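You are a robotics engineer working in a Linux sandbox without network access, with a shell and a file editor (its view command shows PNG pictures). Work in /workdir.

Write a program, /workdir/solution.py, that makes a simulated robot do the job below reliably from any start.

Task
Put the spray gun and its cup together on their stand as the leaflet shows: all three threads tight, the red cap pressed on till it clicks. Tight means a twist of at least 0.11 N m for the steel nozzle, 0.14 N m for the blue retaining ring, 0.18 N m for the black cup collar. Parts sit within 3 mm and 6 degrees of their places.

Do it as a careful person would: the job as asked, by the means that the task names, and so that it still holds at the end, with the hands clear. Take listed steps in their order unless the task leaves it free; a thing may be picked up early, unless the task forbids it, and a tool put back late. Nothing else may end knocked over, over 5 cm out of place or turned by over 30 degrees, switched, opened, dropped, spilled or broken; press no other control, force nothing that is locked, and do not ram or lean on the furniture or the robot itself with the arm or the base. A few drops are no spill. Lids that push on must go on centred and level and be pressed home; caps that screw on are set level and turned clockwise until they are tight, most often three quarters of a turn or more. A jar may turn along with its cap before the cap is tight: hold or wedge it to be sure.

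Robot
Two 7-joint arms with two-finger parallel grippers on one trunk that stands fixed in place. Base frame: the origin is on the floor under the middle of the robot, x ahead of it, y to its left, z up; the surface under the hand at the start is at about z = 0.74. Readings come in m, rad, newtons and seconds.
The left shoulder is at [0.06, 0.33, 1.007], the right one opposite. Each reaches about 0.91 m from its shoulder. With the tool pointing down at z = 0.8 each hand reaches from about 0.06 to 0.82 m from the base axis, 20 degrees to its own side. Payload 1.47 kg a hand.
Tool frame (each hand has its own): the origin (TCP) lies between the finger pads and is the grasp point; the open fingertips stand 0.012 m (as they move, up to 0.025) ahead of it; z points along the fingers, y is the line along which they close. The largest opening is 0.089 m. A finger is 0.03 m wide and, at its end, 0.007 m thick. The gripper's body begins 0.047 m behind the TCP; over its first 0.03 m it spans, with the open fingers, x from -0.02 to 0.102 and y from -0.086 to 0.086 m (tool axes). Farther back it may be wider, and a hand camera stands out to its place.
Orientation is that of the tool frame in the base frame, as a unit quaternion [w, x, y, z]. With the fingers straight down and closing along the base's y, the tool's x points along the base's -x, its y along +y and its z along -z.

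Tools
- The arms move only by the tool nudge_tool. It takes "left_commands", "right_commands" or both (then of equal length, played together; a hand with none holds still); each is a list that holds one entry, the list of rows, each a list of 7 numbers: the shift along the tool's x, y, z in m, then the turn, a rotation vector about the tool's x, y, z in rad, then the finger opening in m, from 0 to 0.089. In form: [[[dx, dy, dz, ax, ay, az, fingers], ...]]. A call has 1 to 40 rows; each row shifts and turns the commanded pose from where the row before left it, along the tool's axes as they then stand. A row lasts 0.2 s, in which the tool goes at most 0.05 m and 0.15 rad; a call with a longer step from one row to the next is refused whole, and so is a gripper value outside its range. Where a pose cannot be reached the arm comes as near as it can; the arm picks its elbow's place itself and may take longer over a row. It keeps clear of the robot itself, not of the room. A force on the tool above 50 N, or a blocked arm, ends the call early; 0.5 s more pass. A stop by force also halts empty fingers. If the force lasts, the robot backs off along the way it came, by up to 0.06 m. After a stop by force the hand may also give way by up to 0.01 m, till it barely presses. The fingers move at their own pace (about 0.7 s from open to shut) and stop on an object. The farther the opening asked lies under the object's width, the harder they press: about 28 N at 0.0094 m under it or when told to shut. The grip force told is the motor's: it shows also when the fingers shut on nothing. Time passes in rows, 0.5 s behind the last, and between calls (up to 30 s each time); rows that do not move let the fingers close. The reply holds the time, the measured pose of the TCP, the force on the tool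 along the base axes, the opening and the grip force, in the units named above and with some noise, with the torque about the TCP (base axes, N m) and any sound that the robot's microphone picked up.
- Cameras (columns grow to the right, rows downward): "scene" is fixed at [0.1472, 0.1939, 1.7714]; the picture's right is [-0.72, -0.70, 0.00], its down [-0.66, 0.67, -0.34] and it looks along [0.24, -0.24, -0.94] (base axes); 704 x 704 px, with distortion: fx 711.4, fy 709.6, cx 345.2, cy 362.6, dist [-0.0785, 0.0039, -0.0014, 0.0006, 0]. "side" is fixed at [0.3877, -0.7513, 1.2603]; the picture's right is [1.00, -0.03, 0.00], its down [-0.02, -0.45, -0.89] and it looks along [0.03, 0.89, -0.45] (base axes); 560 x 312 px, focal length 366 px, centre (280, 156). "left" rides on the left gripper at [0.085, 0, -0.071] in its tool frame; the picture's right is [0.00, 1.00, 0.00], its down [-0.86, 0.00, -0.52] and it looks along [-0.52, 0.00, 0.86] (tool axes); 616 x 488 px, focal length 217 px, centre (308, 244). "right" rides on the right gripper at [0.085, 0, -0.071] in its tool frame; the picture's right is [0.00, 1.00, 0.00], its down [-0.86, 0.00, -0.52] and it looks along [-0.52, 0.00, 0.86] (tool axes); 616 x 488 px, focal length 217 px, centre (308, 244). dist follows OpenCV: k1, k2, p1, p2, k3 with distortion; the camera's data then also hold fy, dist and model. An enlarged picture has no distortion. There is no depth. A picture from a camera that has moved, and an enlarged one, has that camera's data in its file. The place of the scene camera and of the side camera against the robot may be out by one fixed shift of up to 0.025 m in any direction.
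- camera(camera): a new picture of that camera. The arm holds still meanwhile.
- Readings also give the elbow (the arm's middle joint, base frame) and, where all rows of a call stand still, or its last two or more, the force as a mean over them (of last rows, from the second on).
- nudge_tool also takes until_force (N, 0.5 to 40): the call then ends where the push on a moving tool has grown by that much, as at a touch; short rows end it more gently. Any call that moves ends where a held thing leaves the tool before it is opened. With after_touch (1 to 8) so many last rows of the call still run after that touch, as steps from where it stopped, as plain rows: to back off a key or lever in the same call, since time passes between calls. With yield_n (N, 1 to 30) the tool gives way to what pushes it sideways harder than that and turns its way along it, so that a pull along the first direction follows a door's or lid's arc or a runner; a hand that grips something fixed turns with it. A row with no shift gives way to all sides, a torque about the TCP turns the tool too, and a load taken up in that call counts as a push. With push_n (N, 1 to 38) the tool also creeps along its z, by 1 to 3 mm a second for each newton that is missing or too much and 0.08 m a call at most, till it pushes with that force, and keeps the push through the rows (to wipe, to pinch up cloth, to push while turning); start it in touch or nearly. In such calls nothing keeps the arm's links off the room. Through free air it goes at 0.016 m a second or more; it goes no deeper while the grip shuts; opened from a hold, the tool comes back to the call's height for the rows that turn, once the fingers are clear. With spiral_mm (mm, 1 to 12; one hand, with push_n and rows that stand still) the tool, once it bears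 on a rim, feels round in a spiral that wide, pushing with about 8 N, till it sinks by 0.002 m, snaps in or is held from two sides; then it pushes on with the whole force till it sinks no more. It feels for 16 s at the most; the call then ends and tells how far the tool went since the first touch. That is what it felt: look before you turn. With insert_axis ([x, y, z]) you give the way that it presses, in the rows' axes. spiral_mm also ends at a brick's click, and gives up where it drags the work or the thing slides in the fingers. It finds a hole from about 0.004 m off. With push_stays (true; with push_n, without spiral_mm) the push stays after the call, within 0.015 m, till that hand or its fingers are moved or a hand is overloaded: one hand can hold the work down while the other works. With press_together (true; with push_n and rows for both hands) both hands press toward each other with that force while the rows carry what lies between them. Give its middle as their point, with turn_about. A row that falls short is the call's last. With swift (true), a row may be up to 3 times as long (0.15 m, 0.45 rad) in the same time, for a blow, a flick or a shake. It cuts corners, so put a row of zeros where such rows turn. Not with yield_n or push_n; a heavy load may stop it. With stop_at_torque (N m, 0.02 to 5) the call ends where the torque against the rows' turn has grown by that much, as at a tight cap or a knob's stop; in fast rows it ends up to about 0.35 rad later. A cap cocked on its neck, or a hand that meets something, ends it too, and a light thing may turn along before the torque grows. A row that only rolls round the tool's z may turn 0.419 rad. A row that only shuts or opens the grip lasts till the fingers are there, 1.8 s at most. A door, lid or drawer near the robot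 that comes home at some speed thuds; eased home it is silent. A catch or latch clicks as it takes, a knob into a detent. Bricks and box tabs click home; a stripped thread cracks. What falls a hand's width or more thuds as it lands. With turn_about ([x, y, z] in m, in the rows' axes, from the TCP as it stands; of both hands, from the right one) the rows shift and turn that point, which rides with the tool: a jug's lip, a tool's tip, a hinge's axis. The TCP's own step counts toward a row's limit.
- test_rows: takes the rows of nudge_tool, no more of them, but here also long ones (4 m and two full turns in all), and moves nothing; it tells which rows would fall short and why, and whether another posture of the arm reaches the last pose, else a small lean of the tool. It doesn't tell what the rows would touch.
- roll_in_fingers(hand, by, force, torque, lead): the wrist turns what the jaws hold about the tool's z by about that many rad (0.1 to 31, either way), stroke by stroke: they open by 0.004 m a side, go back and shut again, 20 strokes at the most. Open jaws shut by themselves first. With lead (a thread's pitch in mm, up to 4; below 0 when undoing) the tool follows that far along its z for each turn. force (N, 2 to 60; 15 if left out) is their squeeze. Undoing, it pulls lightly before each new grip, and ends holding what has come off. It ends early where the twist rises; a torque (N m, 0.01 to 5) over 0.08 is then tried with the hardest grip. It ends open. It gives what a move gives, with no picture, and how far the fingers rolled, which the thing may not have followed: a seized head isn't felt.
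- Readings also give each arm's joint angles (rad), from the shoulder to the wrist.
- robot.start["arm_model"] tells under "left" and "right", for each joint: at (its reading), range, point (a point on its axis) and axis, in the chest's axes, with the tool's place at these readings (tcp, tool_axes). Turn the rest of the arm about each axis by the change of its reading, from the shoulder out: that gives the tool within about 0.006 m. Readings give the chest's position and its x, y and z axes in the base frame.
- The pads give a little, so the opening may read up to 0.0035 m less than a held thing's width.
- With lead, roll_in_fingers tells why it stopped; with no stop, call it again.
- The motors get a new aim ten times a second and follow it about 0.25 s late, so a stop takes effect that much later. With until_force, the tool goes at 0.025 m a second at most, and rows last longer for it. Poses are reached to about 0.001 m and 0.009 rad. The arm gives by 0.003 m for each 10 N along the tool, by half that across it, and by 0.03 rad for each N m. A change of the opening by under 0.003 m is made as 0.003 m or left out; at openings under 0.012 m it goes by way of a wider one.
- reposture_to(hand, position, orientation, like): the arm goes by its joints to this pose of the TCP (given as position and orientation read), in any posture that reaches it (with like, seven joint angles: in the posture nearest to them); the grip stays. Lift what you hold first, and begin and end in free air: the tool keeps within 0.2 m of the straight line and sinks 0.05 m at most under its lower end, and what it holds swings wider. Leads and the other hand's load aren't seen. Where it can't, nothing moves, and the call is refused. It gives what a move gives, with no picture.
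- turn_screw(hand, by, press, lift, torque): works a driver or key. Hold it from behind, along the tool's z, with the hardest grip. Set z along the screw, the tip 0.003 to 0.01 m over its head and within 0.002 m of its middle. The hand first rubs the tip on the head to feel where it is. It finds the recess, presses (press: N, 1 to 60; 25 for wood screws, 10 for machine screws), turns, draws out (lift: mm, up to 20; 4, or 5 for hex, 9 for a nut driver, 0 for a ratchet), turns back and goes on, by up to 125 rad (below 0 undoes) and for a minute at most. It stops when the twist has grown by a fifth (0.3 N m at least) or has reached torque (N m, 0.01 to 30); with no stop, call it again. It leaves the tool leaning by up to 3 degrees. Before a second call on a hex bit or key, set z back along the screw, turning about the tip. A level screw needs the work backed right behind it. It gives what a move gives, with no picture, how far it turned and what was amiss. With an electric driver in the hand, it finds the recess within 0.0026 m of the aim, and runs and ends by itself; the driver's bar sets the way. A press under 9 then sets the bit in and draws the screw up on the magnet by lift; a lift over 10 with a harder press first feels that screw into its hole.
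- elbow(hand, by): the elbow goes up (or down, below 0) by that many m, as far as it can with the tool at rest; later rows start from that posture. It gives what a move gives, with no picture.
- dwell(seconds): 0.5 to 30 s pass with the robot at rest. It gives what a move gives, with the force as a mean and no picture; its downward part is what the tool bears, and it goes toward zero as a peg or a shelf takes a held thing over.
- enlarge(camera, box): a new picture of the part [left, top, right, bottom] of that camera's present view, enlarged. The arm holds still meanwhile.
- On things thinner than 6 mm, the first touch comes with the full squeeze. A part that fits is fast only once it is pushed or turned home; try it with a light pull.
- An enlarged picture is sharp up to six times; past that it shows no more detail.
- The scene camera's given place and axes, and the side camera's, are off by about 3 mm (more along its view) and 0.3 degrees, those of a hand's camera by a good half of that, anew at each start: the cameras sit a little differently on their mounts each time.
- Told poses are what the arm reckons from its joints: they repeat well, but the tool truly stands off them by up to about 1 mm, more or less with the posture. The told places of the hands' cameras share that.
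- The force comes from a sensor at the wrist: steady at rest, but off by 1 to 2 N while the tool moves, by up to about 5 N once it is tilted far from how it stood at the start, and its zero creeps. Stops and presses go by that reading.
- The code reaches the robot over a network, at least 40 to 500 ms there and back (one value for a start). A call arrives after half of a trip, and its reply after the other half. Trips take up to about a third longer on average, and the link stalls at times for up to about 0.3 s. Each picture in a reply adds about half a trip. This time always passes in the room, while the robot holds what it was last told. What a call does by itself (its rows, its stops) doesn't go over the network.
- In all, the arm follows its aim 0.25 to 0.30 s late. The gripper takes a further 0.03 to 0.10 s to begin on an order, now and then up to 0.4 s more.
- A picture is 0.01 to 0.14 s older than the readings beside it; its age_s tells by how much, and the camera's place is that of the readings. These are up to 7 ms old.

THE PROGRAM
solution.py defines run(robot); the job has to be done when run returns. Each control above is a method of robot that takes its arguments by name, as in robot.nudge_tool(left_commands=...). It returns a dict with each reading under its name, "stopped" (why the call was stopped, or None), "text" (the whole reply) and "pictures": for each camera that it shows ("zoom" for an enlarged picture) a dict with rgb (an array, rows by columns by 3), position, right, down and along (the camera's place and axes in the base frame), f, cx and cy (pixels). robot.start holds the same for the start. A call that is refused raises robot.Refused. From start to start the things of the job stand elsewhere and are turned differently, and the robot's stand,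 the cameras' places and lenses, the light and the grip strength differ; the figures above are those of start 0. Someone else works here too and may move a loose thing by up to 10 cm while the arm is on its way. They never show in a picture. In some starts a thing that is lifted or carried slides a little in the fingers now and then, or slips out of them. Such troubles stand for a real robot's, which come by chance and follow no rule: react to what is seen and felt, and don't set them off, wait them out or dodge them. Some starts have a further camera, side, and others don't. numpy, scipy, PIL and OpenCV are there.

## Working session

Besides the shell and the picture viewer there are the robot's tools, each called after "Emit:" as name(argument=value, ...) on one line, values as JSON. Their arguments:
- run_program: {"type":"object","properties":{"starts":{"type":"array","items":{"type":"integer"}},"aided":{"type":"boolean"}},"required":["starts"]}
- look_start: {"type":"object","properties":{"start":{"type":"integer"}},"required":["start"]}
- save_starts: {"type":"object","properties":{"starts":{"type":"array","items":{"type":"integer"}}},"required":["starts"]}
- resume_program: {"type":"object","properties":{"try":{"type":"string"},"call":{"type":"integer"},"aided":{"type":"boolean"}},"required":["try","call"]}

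Start 0 reads:
clock: 0.0
left_position: [0.3641, 0.1442, 1.1318]
left_orientation: [0.0, 0.0, 1.0, 0.0]
left_contact_force: [0.0, 0.0, 0.0]
left_torque: [0.0, 0.0, 0.0]
left_gripper_width: 0.0887
left_finger_force: 0.0
left_joint angles: [1.159, -0.44, -0.449, 1.943, -0.187, 1.602, -2.4]
left_elbow: [0.048, 0.4139, 1.292]
right_position: [0.3619, -0.1497, 1.0855]
right_orientation: [0.0, 0.0, 1.0, 0.0]
right_contact_force: [0.0, 0.0, 0.0]
right_torque: [0.0, 0.0, 0.0]
right_gripper_width: 0.0887
right_finger_force: 0.1
right_joint angles: [1.028, -0.468, -0.375, 2.112, -0.168, 1.471, -2.435]
right_elbow: [0.031, -0.4159, 1.2908]
chest position: [-0.0, 0.0001, 1.0069]
chest axes: [[1.0, 0.0004, 0.0], [-0.0004, 1.0, 0.0], [0.0, 0.0, 1.0]]
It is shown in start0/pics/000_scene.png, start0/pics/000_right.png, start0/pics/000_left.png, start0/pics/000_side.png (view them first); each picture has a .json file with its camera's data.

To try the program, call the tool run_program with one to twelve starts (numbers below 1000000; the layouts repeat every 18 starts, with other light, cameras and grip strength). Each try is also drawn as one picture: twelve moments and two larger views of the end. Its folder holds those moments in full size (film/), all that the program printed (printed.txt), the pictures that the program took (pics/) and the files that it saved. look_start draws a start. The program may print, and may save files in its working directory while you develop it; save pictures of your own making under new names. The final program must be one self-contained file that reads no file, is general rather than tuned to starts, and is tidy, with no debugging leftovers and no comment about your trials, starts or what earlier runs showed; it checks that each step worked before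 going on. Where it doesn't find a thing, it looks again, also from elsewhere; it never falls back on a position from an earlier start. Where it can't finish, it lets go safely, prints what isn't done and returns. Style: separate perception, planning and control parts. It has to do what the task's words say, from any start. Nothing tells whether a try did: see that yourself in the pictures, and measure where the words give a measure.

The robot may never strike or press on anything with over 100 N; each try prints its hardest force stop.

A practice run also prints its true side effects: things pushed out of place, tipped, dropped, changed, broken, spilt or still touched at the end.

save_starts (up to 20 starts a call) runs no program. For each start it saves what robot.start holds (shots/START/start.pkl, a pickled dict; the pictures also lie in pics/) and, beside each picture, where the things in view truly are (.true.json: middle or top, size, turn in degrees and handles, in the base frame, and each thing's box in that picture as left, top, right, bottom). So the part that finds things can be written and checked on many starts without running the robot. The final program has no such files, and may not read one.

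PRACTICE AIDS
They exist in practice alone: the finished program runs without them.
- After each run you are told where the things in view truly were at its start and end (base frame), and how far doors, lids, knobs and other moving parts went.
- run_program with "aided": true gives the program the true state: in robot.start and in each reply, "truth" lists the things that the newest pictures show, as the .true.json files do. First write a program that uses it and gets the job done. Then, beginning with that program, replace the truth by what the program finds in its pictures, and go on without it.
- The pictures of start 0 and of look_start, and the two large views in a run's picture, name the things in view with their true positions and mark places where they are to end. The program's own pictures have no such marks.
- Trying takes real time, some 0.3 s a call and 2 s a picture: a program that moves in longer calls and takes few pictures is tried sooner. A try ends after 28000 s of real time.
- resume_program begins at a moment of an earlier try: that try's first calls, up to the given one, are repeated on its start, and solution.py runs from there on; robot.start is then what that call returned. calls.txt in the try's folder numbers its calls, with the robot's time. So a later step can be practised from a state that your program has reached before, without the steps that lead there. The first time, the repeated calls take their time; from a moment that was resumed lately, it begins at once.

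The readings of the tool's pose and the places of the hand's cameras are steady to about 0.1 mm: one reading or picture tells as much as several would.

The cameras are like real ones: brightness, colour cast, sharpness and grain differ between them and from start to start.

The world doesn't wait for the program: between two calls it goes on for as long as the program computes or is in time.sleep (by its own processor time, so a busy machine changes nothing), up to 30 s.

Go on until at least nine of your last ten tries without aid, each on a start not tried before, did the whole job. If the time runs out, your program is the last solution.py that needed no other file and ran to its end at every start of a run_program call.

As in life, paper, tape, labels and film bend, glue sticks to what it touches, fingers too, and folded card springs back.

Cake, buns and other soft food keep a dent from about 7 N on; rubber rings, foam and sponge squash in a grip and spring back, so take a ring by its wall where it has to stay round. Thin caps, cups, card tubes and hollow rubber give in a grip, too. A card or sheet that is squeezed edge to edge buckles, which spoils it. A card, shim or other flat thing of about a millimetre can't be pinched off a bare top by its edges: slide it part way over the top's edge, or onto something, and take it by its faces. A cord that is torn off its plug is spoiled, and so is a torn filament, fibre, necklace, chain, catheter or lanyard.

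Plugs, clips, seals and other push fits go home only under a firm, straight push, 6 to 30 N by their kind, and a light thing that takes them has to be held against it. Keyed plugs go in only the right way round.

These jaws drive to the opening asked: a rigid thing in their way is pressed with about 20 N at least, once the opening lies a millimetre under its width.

```bash
cd /workdir; ls -laR . | head -60; cat start0/pics/*.json; nproc; free -g; python3 -c "import cv2, scipy, numpy; print(cv2.__version__, scipy.__version__, numpy.__version__)"; pip list 2>/dev/null
```

```text
.:
total 16
drwxr-xr-x  4 agent agent 4096 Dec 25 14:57 .
drwxr-xr-x 22 root  root  4096 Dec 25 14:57 ..
drwxr-xr-x  2 agent agent 4096 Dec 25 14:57 pics
drwxr-xr-x  3 agent agent 4096 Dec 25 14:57 start0

./pics:
total 8
drwxr-xr-x 2 agent agent 4096 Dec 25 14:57 .
drwxr-xr-x 4 agent agent 4096 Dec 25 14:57 ..

./start0:
total 12
drwxr-xr-x 3 agent agent 4096 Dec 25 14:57 .
drwxr-xr-x 4 agent agent 4096 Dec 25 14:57 ..
drwxr-xr-x 2 agent agent 4096 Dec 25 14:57 pics

./start0/pics:
total 1704
drwxr-xr-x 2 agent agent   4096 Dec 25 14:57 .
drwxr-xr-x 3 agent agent   4096 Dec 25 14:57 ..
-rw-r--r-- 1 agent agent    194 Jan  1  1970 000_left.json
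-rw-r--r-- 1 agent agent 396743 Jan  1  1970 000_left.png
-rw-r--r-- 1 agent agent    196 Jan  1  1970 000_right.json
-rw-r--r-- 1 agent agent 414446 Jan  1  1970 000_right.png
-rw-r--r-- 1 agent agent    278 Jan  1  1970 000_scene.json
-rw-r--r-- 1 agent agent 617311 Jan  1  1970 000_scene.png
-rw-r--r-- 1 agent agent    197 Jan  1  1970 000_side.json
-rw-r--r-- 1 agent agent 286622 Jan  1  1970 000_side.png
{"position": [0.2797, 0.1437, 1.2029], "right": [-0.0013, 1.0, 0.0015], "down": [0.8568, 0.0004, 0.5157], "along": [0.5157, 0.002, -0.8568], "f": 217.0, "cx": 308.0, "cy": 244.0, "age_s": 0.026}{"position": [0.2772, -0.1505, 1.1556], "right": [-0.0018, 1.0, 0.0005], "down": [0.8565, 0.0013, 0.5162], "along": [0.5162, 0.0014, -0.8565], "f": 217.0, "cx": 308.0, "cy": 244.0, "age_s": 0.043}{"position": [0.1472, 0.1939, 1.7714], "right": [-0.7169, -0.6971, 0.0], "down": [-0.6552, 0.6738, -0.3415], "along": [0.2381, -0.2448, -0.9399], "f": 711.4, "cx": 345.2, "cy": 362.6, "fy": 709.6, "dist": [-0.0785, 0.0039, -0.0014, 0.0006, 0], "model": "radial", "age_s": 0.022}{"position": [0.3877, -0.7513, 1.2603], "right": [0.9994, -0.0345, 0.0], "down": [-0.0155, -0.45, -0.8929], "along": [0.0308, 0.8924, -0.4502], "f": 365.9, "cx": 280.0, "cy": 156.0, "age_s": 0.021}2
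               total        used        free      shared  buff/cache   available
Mem:               3           0           3           0           0           3
Swap:              0           0           0
4.12.0 1.16.1 2.3.5
```

View /workdir/start0/pics/000_scene.png

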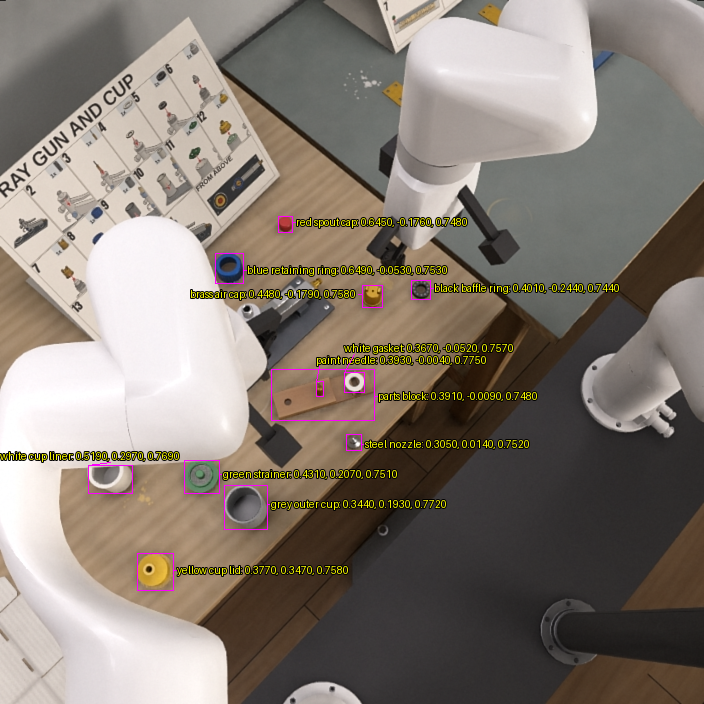

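View /workdir/start0/pics/000_right.png

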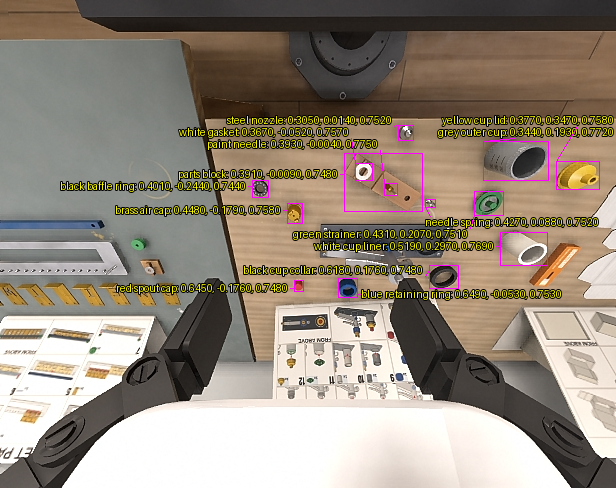

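View /workdir/start0/pics/000_left.png

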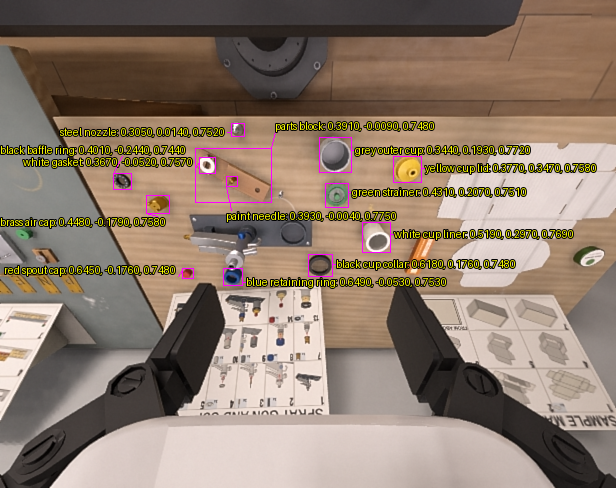

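View /workdir/start0/pics/000_side.png

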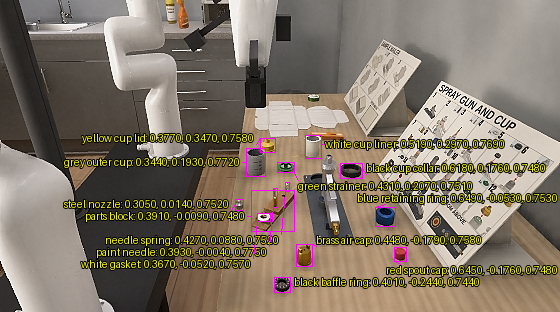

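Emit:
save_starts(starts=[0,1,2,3,4,5,6,7,8,9,10,11,12,13,14,15,16,17])

```text
shots/0: start.pkl, pics/000_scene.true.json, pics/000_right.true.json, pics/000_left.true.json, pics/000_side.true.json
shots/1: start.pkl, pics/000_scene.true.json, pics/000_right.true.json, pics/000_left.true.json, pics/000_side.true.json
shots/2: start.pkl, pics/000_scene.true.json, pics/000_right.true.json, pics/000_left.true.json, pics/000_side.true.json
shots/3: start.pkl, pics/000_scene.true.json, pics/000_right.true.json, pics/000_left.true.json, pics/000_side.true.json
shots/4: start.pkl, pics/000_scene.true.json, pics/000_right.true.json, pics/000_left.true.json, pics/000_side.true.json
shots/5: start.pkl, pics/000_scene.true.json, pics/000_right.true.json, pics/000_left.true.json, pics/000_side.true.json
shots/6: start.pkl, pics/000_scene.true.json, pics/000_right.true.json, pics/000_left.true.json, pics/000_side.true.json
shots/7: start.pkl, pics/000_scene.true.json, pics/000_right.true.json, pics/000_left.true.json, pics/000_side.true.json
shots/8: start.pkl, pics/000_scene.true.json, pics/000_right.true.json, pics/000_left.true.json, pics/000_side.true.json
shots/9: start.pkl, pics/000_scene.true.json, pics/000_right.true.json, pics/000_left.true.json, pics/000_side.true.json
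shots/10: start.pkl, pics/000_scene.true.json, pics/000_right.true.json, pics/000_left.true.json, pics/000_side.true.json
shots/11: start.pkl, pics/000_scene.true.json, pics/000_right.true.json, pics/000_left.true.json, pics/000_side.true.json
shots/12: start.pkl, pics/000_scene.true.json, pics/000_right.true.json, pics/000_left.true.json, pics/000_side.true.json
shots/13: start.pkl, pics/000_scene.true.json, pics/000_right.true.json, pics/000_left.true.json, pics/000_side.true.json
shots/14: start.pkl, pics/000_scene.true.json, pics/000_right.true.json, pics/000_left.true.json, pics/000_side.true.json
shots/15: start.pkl, pics/000_scene.true.json, pics/000_right.true.json, pics/000_left.true.json, pics/000_side.true.json
shots/16: start.pkl, pics/000_scene.true.json, pics/000_right.true.json, pics/000_left.true.json, pics/000_side.true.json
shots/17: start.pkl, pics/000_scene.true.json, pics/000_right.true.json, pics/000_left.true.json, pics/000_side.true.json
```

```bash
cd /workdir; ls -R shots/0; cat shots/0/pics/000_left.true.json; echo; python3 -c "
import pickle
s=pickle.load(open('shots/0/start.pkl','rb'))
for k,v in s.items():
    if k=='pictures':
        for c,p in v.items(): print(c,{a:(b if a!='rgb' else b.shape) for a,b in p.items()})
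    else: print(k,v)
"
```

```text
shots/0:
pics
start.pkl

shots/0/pics:
000_left.json
000_left.png
000_left.true.json
000_right.json
000_right.png
000_right.true.json
000_scene.json
000_scene.png
000_scene.true.json
000_side.json
000_side.png
000_side.true.json
{"time_s": 0.0, "things": [{"name": "needle spring", "centre": [0.427, 0.088, 0.752], "size": [0.009, 0.009, 0.024], "yaw": -104.0, "tilt": 0, "foot_top_z": [0.74, 0.764]}, {"name": "paint needle", "centre": [0.393, -0.004, 0.775], "size": [0.009, 0.009, 0.059], "yaw": -119.0, "tilt": 0, "foot_top_z": [0.746, 0.805], "box": [226, 176, 237, 186]}, {"name": "white gasket", "centre": [0.367, -0.052, 0.757], "size": [0.03, 0.03, 0.003], "yaw": -119.0, "tilt": 0, "foot_top_z": [0.756, 0.759], "box": [199, 157, 215, 173]}, {"name": "black baffle ring", "centre": [0.401, -0.244, 0.744], "size": [0.03, 0.03, 0.009], "yaw": 102.0, "tilt": 0, "foot_top_z": [0.74, 0.749], "box": [113, 173, 131, 189]}, {"name": "brass air cap", "centre": [0.448, -0.179, 0.758], "size": [0.031, 0.031, 0.037], "yaw": 33.0, "tilt": 0, "foot_top_z": [0.74, 0.777], "box": [146, 195, 169, 213]}, {"name": "grey outer cup", "centre": [0.344, 0.193, 0.772], "size": [0.052, 0.052, 0.064], "yaw": 19.0, "tilt": 0, "foot_top_z": [0.74, 0.804], "box": [319, 137, 351, 172]}, {"name": "white cup liner", "centre": [0.519, 0.297, 0.769], "size": [0.051, 0.051, 0.058], "yaw": 87.0, "tilt": 0, "foot_top_z": [0.74, 0.798], "box": [362, 222, 390, 252]}, {"name": "green strainer", "centre": [0.431, 0.207, 0.751], "size": [0.051, 0.051, 0.022], "yaw": -112.0, "tilt": 0, "foot_top_z": [0.74, 0.762], "box": [325, 183, 348, 207]}, {"name": "yellow cup lid", "centre": [0.377, 0.347, 0.758], "size": [0.051, 0.051, 0.036], "yaw": -87.0, "tilt": 0, "foot_top_z": [0.74,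 0.776], "box": [393, 156, 421, 182]}, {"name": "steel nozzle", "centre": [0.305, 0.014, 0.752], "size": [0.021, 0.021, 0.024], "yaw": 163.0, "tilt": 0, "foot_top_z": [0.74, 0.764], "box": [231, 123, 244, 136]}, {"name": "blue retaining ring", "centre": [0.649, -0.053, 0.753], "size": [0.043, 0.043, 0.026], "yaw": -92.0, "tilt": 0, "foot_top_z": [0.74, 0.766], "box": [223, 268, 242, 285]}, {"name": "black cup collar", "centre": [0.618, 0.176, 0.748], "size": [0.06, 0.06, 0.016], "yaw": 78.0, "tilt": 0, "foot_top_z": [0.74, 0.756], "box": [308, 254, 332, 276]}, {"name": "red spout cap", "centre": [0.645, -0.176, 0.748], "size": [0.022, 0.022, 0.017], "yaw": -102.0, "tilt": 0, "foot_top_z": [0.74, 0.757], "box": [182, 268, 193, 278]}, {"name": "parts block", "centre": [0.391, -0.009, 0.748], "size": [0.15, 0.04, 0.016], "yaw": -119.0, "tilt": 0, "foot_top_z": [0.74, 0.756], "box": [195, 148, 271, 202]}]}
stopped None
text clock: 0.0
left_position: [0.3641, 0.1442, 1.1318]
left_orientation: [0.0, 0.0, 1.0, 0.0]
left_contact_force: [0.0, 0.0, 0.0]
left_torque: [0.0, 0.0, 0.0]
left_gripper_width: 0.0887
left_finger_force: 0.0
left_joint angles: [1.159, -0.44, -0.449, 1.943, -0.187, 1.602, -2.4]
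left_elbow: [0.048, 0.4139, 1.292]
right_position: [0.3619, -0.1497, 1.0855]
right_orientation: [0.0, 0.0, 1.0, 0.0]
right_contact_force: [0.0, 0.0, 0.0]
right_torque: [0.0, 0.0, 0.0]
right_gripper_width: 0.0887
right_finger_force: 0.1
right_joint angles: [1.028, -0.468, -0.375, 2.112, -0.168, 1.471, -2.435]
right_elbow: [0.031, -0.4159, 1.2908]
chest position: [-0.0, 0.0001, 1.0069]
chest axes: [[1.0, 0.0004, 0.0], [-0.0004, 1.0, 0.0], [0.0, 0.0, 1.0]]
clock 0.0
left_position [0.3641, 0.1442, 1.1318]
left_orientation [0.0, 0.0, 1.0, 0.0]
left_contact_force [0.0, 0.0, 0.0]
left_torque [0.0, 0.0, 0.0]
left_gripper_width 0.0887
left_finger_force 0.0
left_joint angles [1.159, -0.44, -0.449, 1.943, -0.187, 1.602, -2.4]
left_elbow [0.048, 0.4139, 1.292]
right_position [0.3619, -0.1497, 1.0855]
right_orientation [0.0, 0.0, 1.0, 0.0]
right_contact_force [0.0, 0.0, 0.0]
right_torque [0.0, 0.0, 0.0]
right_gripper_width 0.0887
right_finger_force 0.1
right_joint angles [1.028, -0.468, -0.375, 2.112, -0.168, 1.471, -2.435]
right_elbow [0.031, -0.4159, 1.2908]
chest position [-0.0, 0.0001, 1.0069]
chest axes [[1.0, 0.0004, 0.0], [-0.0004, 1.0, 0.0], [0.0, 0.0, 1.0]]
scene {'position': array([0.1472, 0.1939, 1.7714]), 'right': array([-0.7169, -0.6971,  0.    ]), 'down': array([-0.6552,  0.6738, -0.3415]), 'along': array([ 0.2381, -0.2448, -0.9399]), 'f': 711.4, 'cx': 345.2, 'cy': 362.6, 'fy': 709.6, 'dist': array([-0.0785,  0.0039, -0.0014,  0.0006,  0.    ]), 'model': 'radial', 'age_s': 0.022, 'rgb': (704, 704, 3)}
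right {'position': array([ 0.2772, -0.1505,  1.1556]), 'right': array([-1.8e-03,  1.0e+00,  5.0e-04]), 'down': array([0.8565, 0.0013, 0.5162]), 'along': array([ 0.5162,  0.0014, -0.8565]), 'f': 217.0, 'cx': 308.0, 'cy': 244.0, 'age_s': 0.043, 'rgb': (488, 616, 3)}
left {'position': array([0.2797, 0.1437, 1.2029]), 'right': array([-0.0013,  1.    ,  0.0015]), 'down': array([8.568e-01, 4.000e-04, 5.157e-01]), 'along': array([ 0.5157,  0.002 , -0.8568]), 'f': 217.0, 'cx': 308.0, 'cy': 244.0, 'age_s': 0.026, 'rgb': (488, 616, 3)}
side {'position': array([ 0.3877, -0.7513,  1.2603]), 'right': array([ 0.9994, -0.0345,  0.    ]), 'down': array([-0.0155, -0.45  , -0.8929]), 'along': array([ 0.0308,  0.8924, -0.4502]), 'f': 365.9, 'cx': 280.0, 'cy': 156.0, 'age_s': 0.021, 'rgb': (312, 560, 3)}
arm_model {'left': {'at': [1.15803, -0.4407, -0.4482, 1.9422, -0.18588, 1.60169, -2.39965], 'range': [[-3.05433, 3.05433], [-2.02458, 2.05949], [-3.05433, 3.05433], [-0.05236, 3.15905], [-3.05433, 3.05433], [-1.65806, 3.10669], [-3.05433, 3.05433]], 'point': [[0.06, 0.33, 0.0], [0.06, 0.33, 0.0], [0.0099, 0.4445, 0.265], [0.0479, 0.4144, 0.2852], [0.3082, 0.1951, 0.3716], [0.3082, 0.1951, 0.3716], [0.3642, 0.1438, 0.2745]], 'axis': [[0.0, 0.0, -1.0], [0.916, 0.4011, 0.0], [0.1711, -0.3907, -0.9045], [0.6683, 0.7206, -0.1849], [-0.7367, 0.6755, -0.03], [0.6758, 0.737, -0.0001], [0.0007, -0.0005, 1.0]], 'slides': [False, False, False, False, False, False, False], 'tcp': [0.364, 0.1439, 0.1247], 'tool_axes': [[-1.0, 0.0002, 0.0007], [0.0002, 1.0, 0.0005], [-0.0007, 0.0005, -1.0]]}, 'right': {'at': [1.0273, -0.46775, -0.37437, 2.1122, -0.16685, 1.47061, -2.43508], 'range': [[-3.05433, 3.05433], [-2.02458, 2.05949], [-3.05433, 3.05433], [-0.05236, 3.15905], [-3.05433, 3.05433], [-1.65806, 3.10669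], [-3.05433, 3.05433]], 'point': [[0.06, -0.33, 0.0], [0.06, -0.33, 0.0], [-0.0083, -0.4431, 0.2615], [0.0307, -0.4157, 0.2836], [0.304, -0.1991, 0.3252], [0.304, -0.1991, 0.3252], [0.3618, -0.1498, 0.2282]], 'axis': [[0.0, 0.0, 1.0], [-0.8559, 0.5171, 0.0], [-0.2332, -0.3859, 0.8926], [-0.6278, 0.7607, 0.1649], [0.7566, 0.6462, -0.1004], [-0.6495, 0.7604, -0.0003], [-0.0001, -0.0005, -1.0]], 'slides': [False, False, False, False, False, False, False], 'tcp': [0.3617, -0.1499, 0.0784], 'tool_axes': [[-1.0, -0.0004, 0.0001], [-0.0004, 1.0, -0.0005], [-0.0001, -0.0005, -1.0]]}}
```

```bash
cd /workdir; cat > truth.py <<'E'
import json,glob,pickle
def truth(s):
    d={}
    for f in glob.glob(f'/workdir/shots/{s}/pics/*.true.json'):
        for t in json.load(open(f))['things']:
            d.setdefault(t['name'],t)
    return d
if __name__=='__main__':
    for s in range(18):
        d=truth(s)
        st=pickle.load(open(f'shots/{s}/start.pkl','rb'))
        print('start',s,list(st['pictures']),st['left_position'],st['right_position'],st['chest position'],st['pictures']['scene']['position'],st['pictures']['left']['f'],st['pictures']['right']['f'])
        for n in sorted(d): print('   ',n,d[n]['centre'],d[n]['size'],d[n]['yaw'],d[n]['tilt'],d[n]['foot_top_z'])
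E
python3 truth.py | head -150
python3 - <<'E'
from PIL import Image
for cam,(w,h) in {'scene':(704,704),'left':(616,488)}.items():
  for k in range(3):
    ims=[Image.open(f'/workdir/shots/{s}/pics/000_{cam}.png').convert('RGB') for s in range(6*k,6*k+6)]
    W=Image.new('RGB',(w*3,h*2))
    for i,im in enumerate(ims): W.paste(im,((i%3)*w,(i//3)*h))
    W.save(f'/workdir/pics/m_{cam}{k}.png')
E
```

```text
start 0 ['scene', 'right', 'left', 'side'] [0.3641, 0.1442, 1.1318] [0.3619, -0.1497, 1.0855] [-0.0, 0.0001, 1.0069] [0.1472 0.1939 1.7714] 217.0 217.0
    black baffle ring [0.401, -0.244, 0.744] [0.03, 0.03, 0.009] 102.0 0 [0.74, 0.749]
    black cup collar [0.618, 0.176, 0.748] [0.06, 0.06, 0.016] 78.0 0 [0.74, 0.756]
    blue retaining ring [0.649, -0.053, 0.753] [0.043, 0.043, 0.026] -92.0 0 [0.74, 0.766]
    brass air cap [0.448, -0.179, 0.758] [0.031, 0.031, 0.037] 33.0 0 [0.74, 0.777]
    green strainer [0.431, 0.207, 0.751] [0.051, 0.051, 0.022] -112.0 0 [0.74, 0.762]
    grey outer cup [0.344, 0.193, 0.772] [0.052, 0.052, 0.064] 19.0 0 [0.74, 0.804]
    needle spring [0.427, 0.088, 0.752] [0.009, 0.009, 0.024] -104.0 0 [0.74, 0.764]
    paint needle [0.393, -0.004, 0.775] [0.009, 0.009, 0.059] -119.0 0 [0.746, 0.805]
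    parts block [0.391, -0.009, 0.748] [0.15, 0.04, 0.016] -119.0 0 [0.74, 0.756]
    red spout cap [0.645, -0.176, 0.748] [0.022, 0.022, 0.017] -102.0 0 [0.74, 0.757]
    steel nozzle [0.305, 0.014, 0.752] [0.021, 0.021, 0.024] 163.0 0 [0.74, 0.764]
    white cup liner [0.519, 0.297, 0.769] [0.051, 0.051, 0.058] 87.0 0 [0.74, 0.798]
    white gasket [0.367, -0.052, 0.757] [0.03, 0.03, 0.003] -119.0 0 [0.756, 0.759]
    yellow cup lid [0.377, 0.347, 0.758] [0.051, 0.051, 0.036] -87.0 0 [0.74, 0.776]
start 1 ['scene', 'right', 'left', 'side'] [0.4439, 0.1309, 1.0571] [0.4159, -0.2028, 1.0831] [-0.0, -0.0002, 1.0071] [ 0.2705 -0.1269  1.7043] 217.0 217.0
    black baffle ring [0.647, -0.04, 0.744] [0.03, 0.03, 0.009] 170.0 0 [0.74, 0.749]
    black cup collar [0.623, 0.152, 0.748] [0.06, 0.06, 0.016] 72.0 0 [0.74, 0.756]
    blue retaining ring [0.522, -0.128, 0.753] [0.043, 0.043, 0.026] 11.0 0 [0.74, 0.766]
    brass air cap [0.414, -0.087, 0.758] [0.031, 0.031, 0.037] -107.0 0 [0.74, 0.777]
    green strainer [0.446, 0.266, 0.751] [0.051, 0.051, 0.022] 111.0 0 [0.74, 0.762]
    green thumb nut [0.523, -0.474, 0.748] [0.026, 0.026, 0.016] 90.0 0 [0.74, 0.756]
    grey outer cup [0.586, 0.244, 0.772] [0.052, 0.052, 0.064] -90.0 0 [0.74, 0.804]
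    needle spring [0.607, -0.034, 0.752] [0.009, 0.009, 0.024] -60.0 0 [0.74, 0.764]
    paint needle [0.362, 0.073, 0.775] [0.009, 0.009, 0.059] -64.0 0 [0.746, 0.805]
    parts block [0.364, 0.069, 0.748] [0.15, 0.04, 0.016] -64.0 0 [0.74, 0.756]
    red spout cap [0.622, -0.213, 0.748] [0.022, 0.022, 0.017] -161.0 0 [0.74, 0.757]
    steel nozzle [0.43, -0.22, 0.752] [0.021, 0.021, 0.024] 3.0 0 [0.74, 0.764]
    white cup liner [0.612, 0.038, 0.769] [0.051, 0.051, 0.058] -123.0 0 [0.74, 0.798]
    white gasket [0.386, 0.024, 0.757] [0.03, 0.03, 0.003] -64.0 0 [0.756, 0.759]
    yellow cup lid [0.352, 0.244, 0.758] [0.051, 0.051, 0.036] -92.0 0 [0.74, 0.776]
start 2 ['scene', 'right', 'left', 'side'] [0.3636, 0.1474, 1.1172] [0.3442, -0.1867, 1.1032] [-0.0, 0.0001, 1.0069] [0.1446 0.0338 1.7287] 217.0 217.0
    black baffle ring [0.612, -0.118, 0.744] [0.03, 0.03, 0.009] 122.0 0 [0.74, 0.749]
    black cup collar [0.645, 0.154, 0.748] [0.06, 0.06, 0.016] -12.0 0 [0.74, 0.756]
    blue retaining ring [0.649, 0.066, 0.753] [0.043, 0.043, 0.026] -148.0 0 [0.74, 0.766]
    brass air cap [0.388, -0.263, 0.758] [0.031, 0.031, 0.037] -123.0 0 [0.74, 0.777]
    green strainer [0.431, 0.287, 0.751] [0.051, 0.051, 0.022] -159.0 0 [0.74, 0.762]
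    grey outer cup [0.627, 0.311, 0.772] [0.052, 0.052, 0.064] -177.0 0 [0.74, 0.804]
    needle spring [0.325, 0.122, 0.752] [0.009, 0.009, 0.024] 162.0 0 [0.74, 0.764]
    paint needle [0.401, 0.026, 0.775] [0.009, 0.009, 0.059] -87.0 0 [0.746, 0.805]
    parts block [0.401, 0.021, 0.748] [0.15, 0.04, 0.016] -87.0 0 [0.74, 0.756]
    red spout cap [0.572, -0.207, 0.748] [0.022, 0.022, 0.017] -100.0 0 [0.74, 0.757]
    steel nozzle [0.455, -0.139, 0.752] [0.021, 0.021, 0.024] 128.0 0 [0.74, 0.764]
    white cup liner [0.385, 0.156, 0.769] [0.051, 0.051, 0.058] -160.0 0 [0.74, 0.798]
    white gasket [0.403, -0.028, 0.757] [0.03, 0.03, 0.003] -87.0 0 [0.756, 0.759]
    yellow cup lid [0.381, -0.143, 0.758] [0.051, 0.051, 0.036] -170.0 0 [0.74, 0.776]
start 3 ['scene', 'right', 'left', 'side'] [0.3628, 0.1471, 1.1264] [0.3461, -0.1829, 1.1498] [-0.0001, -0.0001, 1.0071] [0.3624 0.0849 1.8026] 217.0 217.0
    black baffle ring [0.503, -0.174, 0.744] [0.03, 0.03, 0.009] 18.0 0 [0.74, 0.749]
    black cup collar [0.734, 0.052, 0.748] [0.06, 0.06, 0.016] -77.0 0 [0.74, 0.756]
    blue retaining ring [0.759, -0.168, 0.753] [0.043, 0.043, 0.026] -16.0 0 [0.74, 0.766]
    brass air cap [0.72, -0.053, 0.758] [0.031, 0.031, 0.037] -163.0 0 [0.74, 0.777]
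    green strainer [0.75, 0.25, 0.751] [0.051, 0.051, 0.022] -132.0 0 [0.74, 0.762]
    grey outer cup [0.651, 0.17, 0.772] [0.052, 0.052, 0.064] -124.0 0 [0.74, 0.804]
    needle spring [0.671, 0.305, 0.752] [0.009, 0.009, 0.024] 84.0 0 [0.74, 0.764]
    paint needle [0.518, -0.023, 0.775] [0.009, 0.009, 0.059] -98.0 0 [0.746, 0.805]
    parts block [0.518, -0.028, 0.748] [0.15, 0.04, 0.016] -98.0 0 [0.74, 0.756]
    red spout cap [0.66, -0.248, 0.748] [0.022, 0.022, 0.017] 77.0 0 [0.74, 0.757]
    steel nozzle [0.718, -0.265, 0.752] [0.021, 0.021, 0.024] -60.0 0 [0.74, 0.764]
    white cup liner [0.497, 0.205, 0.769] [0.051, 0.051, 0.058] 62.0 0 [0.74, 0.798]
    white gasket [0.51, -0.078, 0.757] [0.03, 0.03, 0.003] -98.0 0 [0.756, 0.759]
    yellow cup lid [0.426, -0.02, 0.758] [0.051, 0.051, 0.036] -142.0 0 [0.74, 0.776]
start 4 ['scene', 'right', 'left', 'side'] [0.3556, 0.1645, 1.1004] [0.419, -0.1961, 1.0456] [-0.0001, -0.0, 1.007] [ 0.2333 -0.0192  1.7681] 217.0 217.0
    black baffle ring [0.331, -0.035, 0.744] [0.03, 0.03, 0.009] 128.0 0 [0.74, 0.749]
    black cup collar [0.632, 0.197, 0.748] [0.06, 0.06, 0.016] -137.0 0 [0.74, 0.756]
    blue retaining ring [0.516, -0.176, 0.753] [0.043, 0.043, 0.026] 58.0 0 [0.74, 0.766]
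    brass air cap [0.424, -0.246, 0.758] [0.031, 0.031, 0.037] -49.0 0 [0.74, 0.777]
    green strainer [0.603, 0.083, 0.751] [0.051, 0.051, 0.022] -60.0 0 [0.74, 0.762]
    green thumb nut [0.523, -0.474, 0.748] [0.026, 0.026, 0.016] 90.0 0 [0.74, 0.756]
    grey outer cup [0.363, 0.272, 0.772] [0.052, 0.052, 0.064] 129.0 0 [0.74, 0.804]
    needle spring [0.396, -0.202, 0.752] [0.009, 0.009, 0.024] 66.0 0 [0.74, 0.764]
    paint needle [0.414, 0.135, 0.775] [0.009, 0.009, 0.059] -89.0 0 [0.746, 0.805]
    parts block [0.414, 0.13, 0.748] [0.15, 0.04, 0.016] -89.0 0 [0.74, 0.756]
    red spout cap [0.588, -0.223, 0.748] [0.022, 0.022, 0.017] 38.0 0 [0.74, 0.757]
    steel nozzle [0.445, -0.006, 0.752] [0.021, 0.021, 0.024] 177.0 0 [0.74, 0.764]
    steel washer [0.59, -0.472, 0.757] [0.02, 0.02, 0.002] 90.0 0 [0.756, 0.758]
    white cup liner [0.614, 0.33, 0.769] [0.051, 0.051, 0.058] -76.0 0 [0.74, 0.798]
    white gasket [0.415, 0.08, 0.757] [0.03, 0.03, 0.003] -89.0 0 [0.756, 0.759]
    yellow cup lid [0.336, 0.041, 0.758] [0.051, 0.051, 0.036] 68.0 0 [0.74, 0.776]
start 5 ['scene', 'right', 'left', 'side'] [0.3585, 0.1567, 1.1501] [0.4032, -0.2268, 1.0882] [0.0001, -0.0, 1.0069] [ 0.2784 -0.081   1.773 ] 217.0 217.0
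    black baffle ring [0.345, -0.216, 0.744] [0.03, 0.03, 0.009] 71.0 0 [0.74, 0.749]
    black cup collar [0.593, 0.313, 0.748] [0.06, 0.06, 0.016] -161.0 0 [0.74, 0.756]
    blue retaining ring [0.6, -0.208, 0.753] [0.043, 0.043, 0.026] 115.0 0 [0.74, 0.766]
    brass air cap [0.412, -0.196, 0.758] [0.031, 0.031, 0.037] 150.0 0 [0.74, 0.777]
    green strainer [0.307, 0.156, 0.751] [0.051, 0.051, 0.022] -21.0 0 [0.74, 0.762]
    grey outer cup [0.567, 0.208, 0.772] [0.052, 0.052, 0.064] -11.0 0 [0.74, 0.804]
    needle spring [0.391, 0.145, 0.752] [0.009, 0.009, 0.024] -83.0 0 [0.74, 0.764]
    paint needle [0.368, 0.017, 0.775] [0.009, 0.009, 0.059] -105.0 0 [0.746, 0.805]
    parts block [0.367, 0.012, 0.748] [0.15, 0.04, 0.016] -105.0 0 [0.74, 0.756]
    red spout cap [0.647, -0.102, 0.748] [0.022, 0.022, 0.017] 42.0 0 [0.74, 0.757]
    steel nozzle [0.54, -0.256, 0.752] [0.021, 0.021, 0.024] 48.0 0 [0.74, 0.764]
    white cup liner [0.46, 0.23, 0.769] [0.051, 0.051, 0.058] -64.0 0 [0.74, 0.798]
    white gasket [0.354, -0.036, 0.757] [0.03, 0.03, 0.003] -105.0 0 [0.756, 0.759]
    yellow cup lid [0.453, 0.338, 0.758] [0.051, 0.051, 0.036] 158.0 0 [0.74, 0.776]
start 6 ['scene', 'right', 'left', 'side'] [0.3495, 0.1767, 1.1426] [0.4338, -0.1602, 1.0563] [-0.0, 0.0001, 1.0071] [0.3961 0.3842 1.7149] 217.0 217.0
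    black baffle ring [0.726, -0.11, 0.744] [0.03, 0.03, 0.009] 4.0 0 [0.74, 0.749]
    black cup collar [0.751, -0.003, 0.748] [0.06, 0.06, 0.016] 42.0 0 [0.74, 0.756]
    blue retaining ring [0.775, 0.093, 0.753] [0.043, 0.043, 0.026] 98.0 0 [0.74, 0.766]
    brass air cap [0.414, 0.075, 0.758] [0.031, 0.031, 0.037] 51.0 0 [0.74, 0.777]
    green strainer [0.559, 0.207, 0.751] [0.051, 0.051, 0.022] -22.0 0 [0.74, 0.762]
    grey outer cup [0.438, 0.209, 0.772] [0.052, 0.052, 0.064] 11.0 0 [0.74, 0.804]
    needle spring [0.479, -0.062, 0.752] [0.009, 0.009, 0.024] 15.0 0 [0.74, 0.764]
    paint needle [0.501, 0.057, 0.775] [0.009, 0.009, 0.059] -81.0 0 [0.746, 0.805]
    parts block [0.502, 0.052, 0.748] [0.15, 0.04, 0.016] -81.0 0 [0.74, 0.756]
    red spout cap [0.431, -0.031, 0.748] [0.022, 0.022, 0.017] 33.0 0 [0.74, 0.757]
    steel nozzle [0.476, -0.192, 0.752] [0.021, 0.021, 0.024] 72.0 0 [0.74, 0.764]
    white cup liner [0.505, 0.329, 0.769] [0.051, 0.051, 0.058] 38.0 0 [0.74, 0.798]
    white gasket [0.51, 0.003, 0.757] [0.03, 0.03, 0.003] -81.0 0 [0.756, 0.759]
    yellow cup lid [0.612, 0.342, 0.758] [0.051, 0.051, 0.036] 147.0 0 [0.74, 0.776]
start 7 ['scene', 'right', 'left', 'side'] [0.3856, 0.067, 1.141] [0.3897, -0.2492, 1.1104] [-0.0, 0.0001, 1.0071] [ 0.262  -0.1276  1.7926] 217.0 217.0
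    black baffle ring [0.312, 0.141, 0.744] [0.03, 0.03, 0.009] -7.0 0 [0.74, 0.749]
    black cup collar [0.635, -0.02, 0.748] [0.06, 0.06, 0.016] 12.0 0 [0.74, 0.756]
    blue retaining ring [0.653, -0.299, 0.753] [0.043, 0.043, 0.026] 100.0 0 [0.74, 0.766]
    brass air cap [0.529, -0.261, 0.758] [0.031, 0.031, 0.037] -67.0 0 [0.74, 0.777]
    green strainer [0.522, 0.176, 0.751] [0.051, 0.051, 0.022] 5.0 0 [0.74, 0.762]
    grey outer cup [0.622, 0.176, 0.772] [0.052, 0.052, 0.064] -2.0 0 [0.74, 0.804]
    needle spring [0.376, -0.171, 0.752] [0.009, 0.009, 0.024] -174.0 0 [0.74, 0.764]
    paint needle [0.389, 0.063, 0.775] [0.009, 0.009, 0.059] -75.0 0 [0.746, 0.805]
    parts block [0.39, 0.058, 0.748] [0.15, 0.04, 0.016] -75.0 0 [0.74, 0.756]
    red spout cap [0.346, -0.267, 0.748] [0.022, 0.022, 0.017] 110.0 0 [0.74, 0.757]
    steel nozzle [0.537, -0.208, 0.752] [0.021, 0.021, 0.024] 173.0 0 [0.74, 0.764]
    white cup liner [0.398, 0.184, 0.769] [0.051, 0.051, 0.058] -161.0 0 [0.74, 0.798]
    white gasket [0.404, 0.01, 0.757] [0.03, 0.03, 0.003] -75.0 0 [0.756, 0.759]
    yellow cup lid [0.346, -0.076, 0.758] [0.051, 0.051, 0.036] 137.0 0 [0.74, 0.776]
start 8 ['scene', 'right', 'left', 'side'] [0.3893, 0.2503, 1.1216] [0.3738, -0.1174, 1.0884] [0.0001, 0.0001, 1.0071] [ 0.0474 -0.0248  2.0516] 217.0 217.0
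    black baffle ring [0.353, -0.125, 0.744] [0.03, 0.03, 0.009] 48.0 0 [0.74, 0.749]
    black cup collar [0.383, 0.216, 0.748] [0.06, 0.06, 0.016] 163.0 0 [0.74, 0.756]
    blue retaining ring [0.618, 0.001, 0.753] [0.043, 0.043, 0.026] -145.0 0 [0.74, 0.766]
    brass air cap [0.379, -0.191, 0.758] [0.031, 0.031, 0.037] -32.0 0 [0.74, 0.777]
    green strainer [0.385, 0.364, 0.751] [0.051, 0.051, 0.022] 44.0 0 [0.74, 0.762]
    grey outer cup [0.616, 0.116, 0.772] [0.052, 0.052, 0.064] -15.0 0 [0.74, 0.804]
    needle spring [0.465, 0.235, 0.752] [0.009, 0.009, 0.024] 95.0 0 [0.74, 0.764]
    paint needle [0.407, 0.056, 0.775] [0.009, 0.009, 0.059] -95.0 0 [0.746, 0.805]
    parts block [0.406, 0.051, 0.748] [0.15, 0.04, 0.016] -95.0 0 [0.74, 0.756]
    red spout cap [0.462, 0.0, 0.748] [0.022, 0.022, 0.017] -105.0 0 [0.74, 0.757]
    steel nozzle [0.445, -0.096, 0.752] [0.021, 0.021, 0.024] -111.0 0 [0.74, 0.764]
    white cup liner [0.617, 0.326, 0.769] [0.051, 0.051, 0.058] 150.0 0 [0.74, 0.798]
    white gasket [0.402, 0.001, 0.757] [0.03, 0.03, 0.003] -95.0 0 [0.756, 0.759]
    yellow cup lid [0.317, -0.014, 0.758] [0.051, 0.051, 0.036] 165.0 0 [0.74, 0.776]
start 9 ['scene', 'right', 'left', 'side'] [0.3801, 0.093, 1.0717] [0.3245, -0.2192, 1.1306] [0.0001, 0.0, 1.007] [ 0.3552 -0.1658  1.7811] 217.0 217.0
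    black baffle ring [0.712, -0.277, 0.744] [0.03, 0.03, 0.009] -44.0 0 [0.74, 0.749]
    black cup collar [0.661, -0.134, 0.748] [0.06, 0.06, 0.016] -170.0 0 [0.74, 0.756]
    blue retaining ring [0.529, -0.307, 0.753] [0.043, 0.043, 0.026] -136.0 0 [0.74, 0.766]
    brass air cap [0.377, -0.102, 0.758] [0.031, 0.031, 0.037] -102.0 0 [0.74, 0.777]
    green strainer [0.463, 0.227, 0.751] [0.051, 0.051, 0.022] 70.0 0 [0.74, 0.762]
    grey outer cup [0.669, 0.033, 0.772] [0.052, 0.052, 0.064] 171.0 0 [0.74, 0.804]
    needle spring [0.445, -0.344, 0.752] [0.009, 0.009, 0.024] -125.0 0 [0.74, 0.764]
    paint needle [0.44, -0.07, 0.775] [0.009, 0.009, 0.059] -96.0 0 [0.746, 0.805]
    parts block [0.44, -0.075, 0.748] [0.15, 0.04, 0.016] -96.0 0 [0.74, 0.756]
    red spout cap [0.51, -0.106, 0.748] [0.022, 0.022, 0.017] -115.0 0 [0.74, 0.757]
    steel nozzle [0.428, -0.246, 0.752] [0.021, 0.021, 0.024] 123.0 0 [0.74, 0.764]
```

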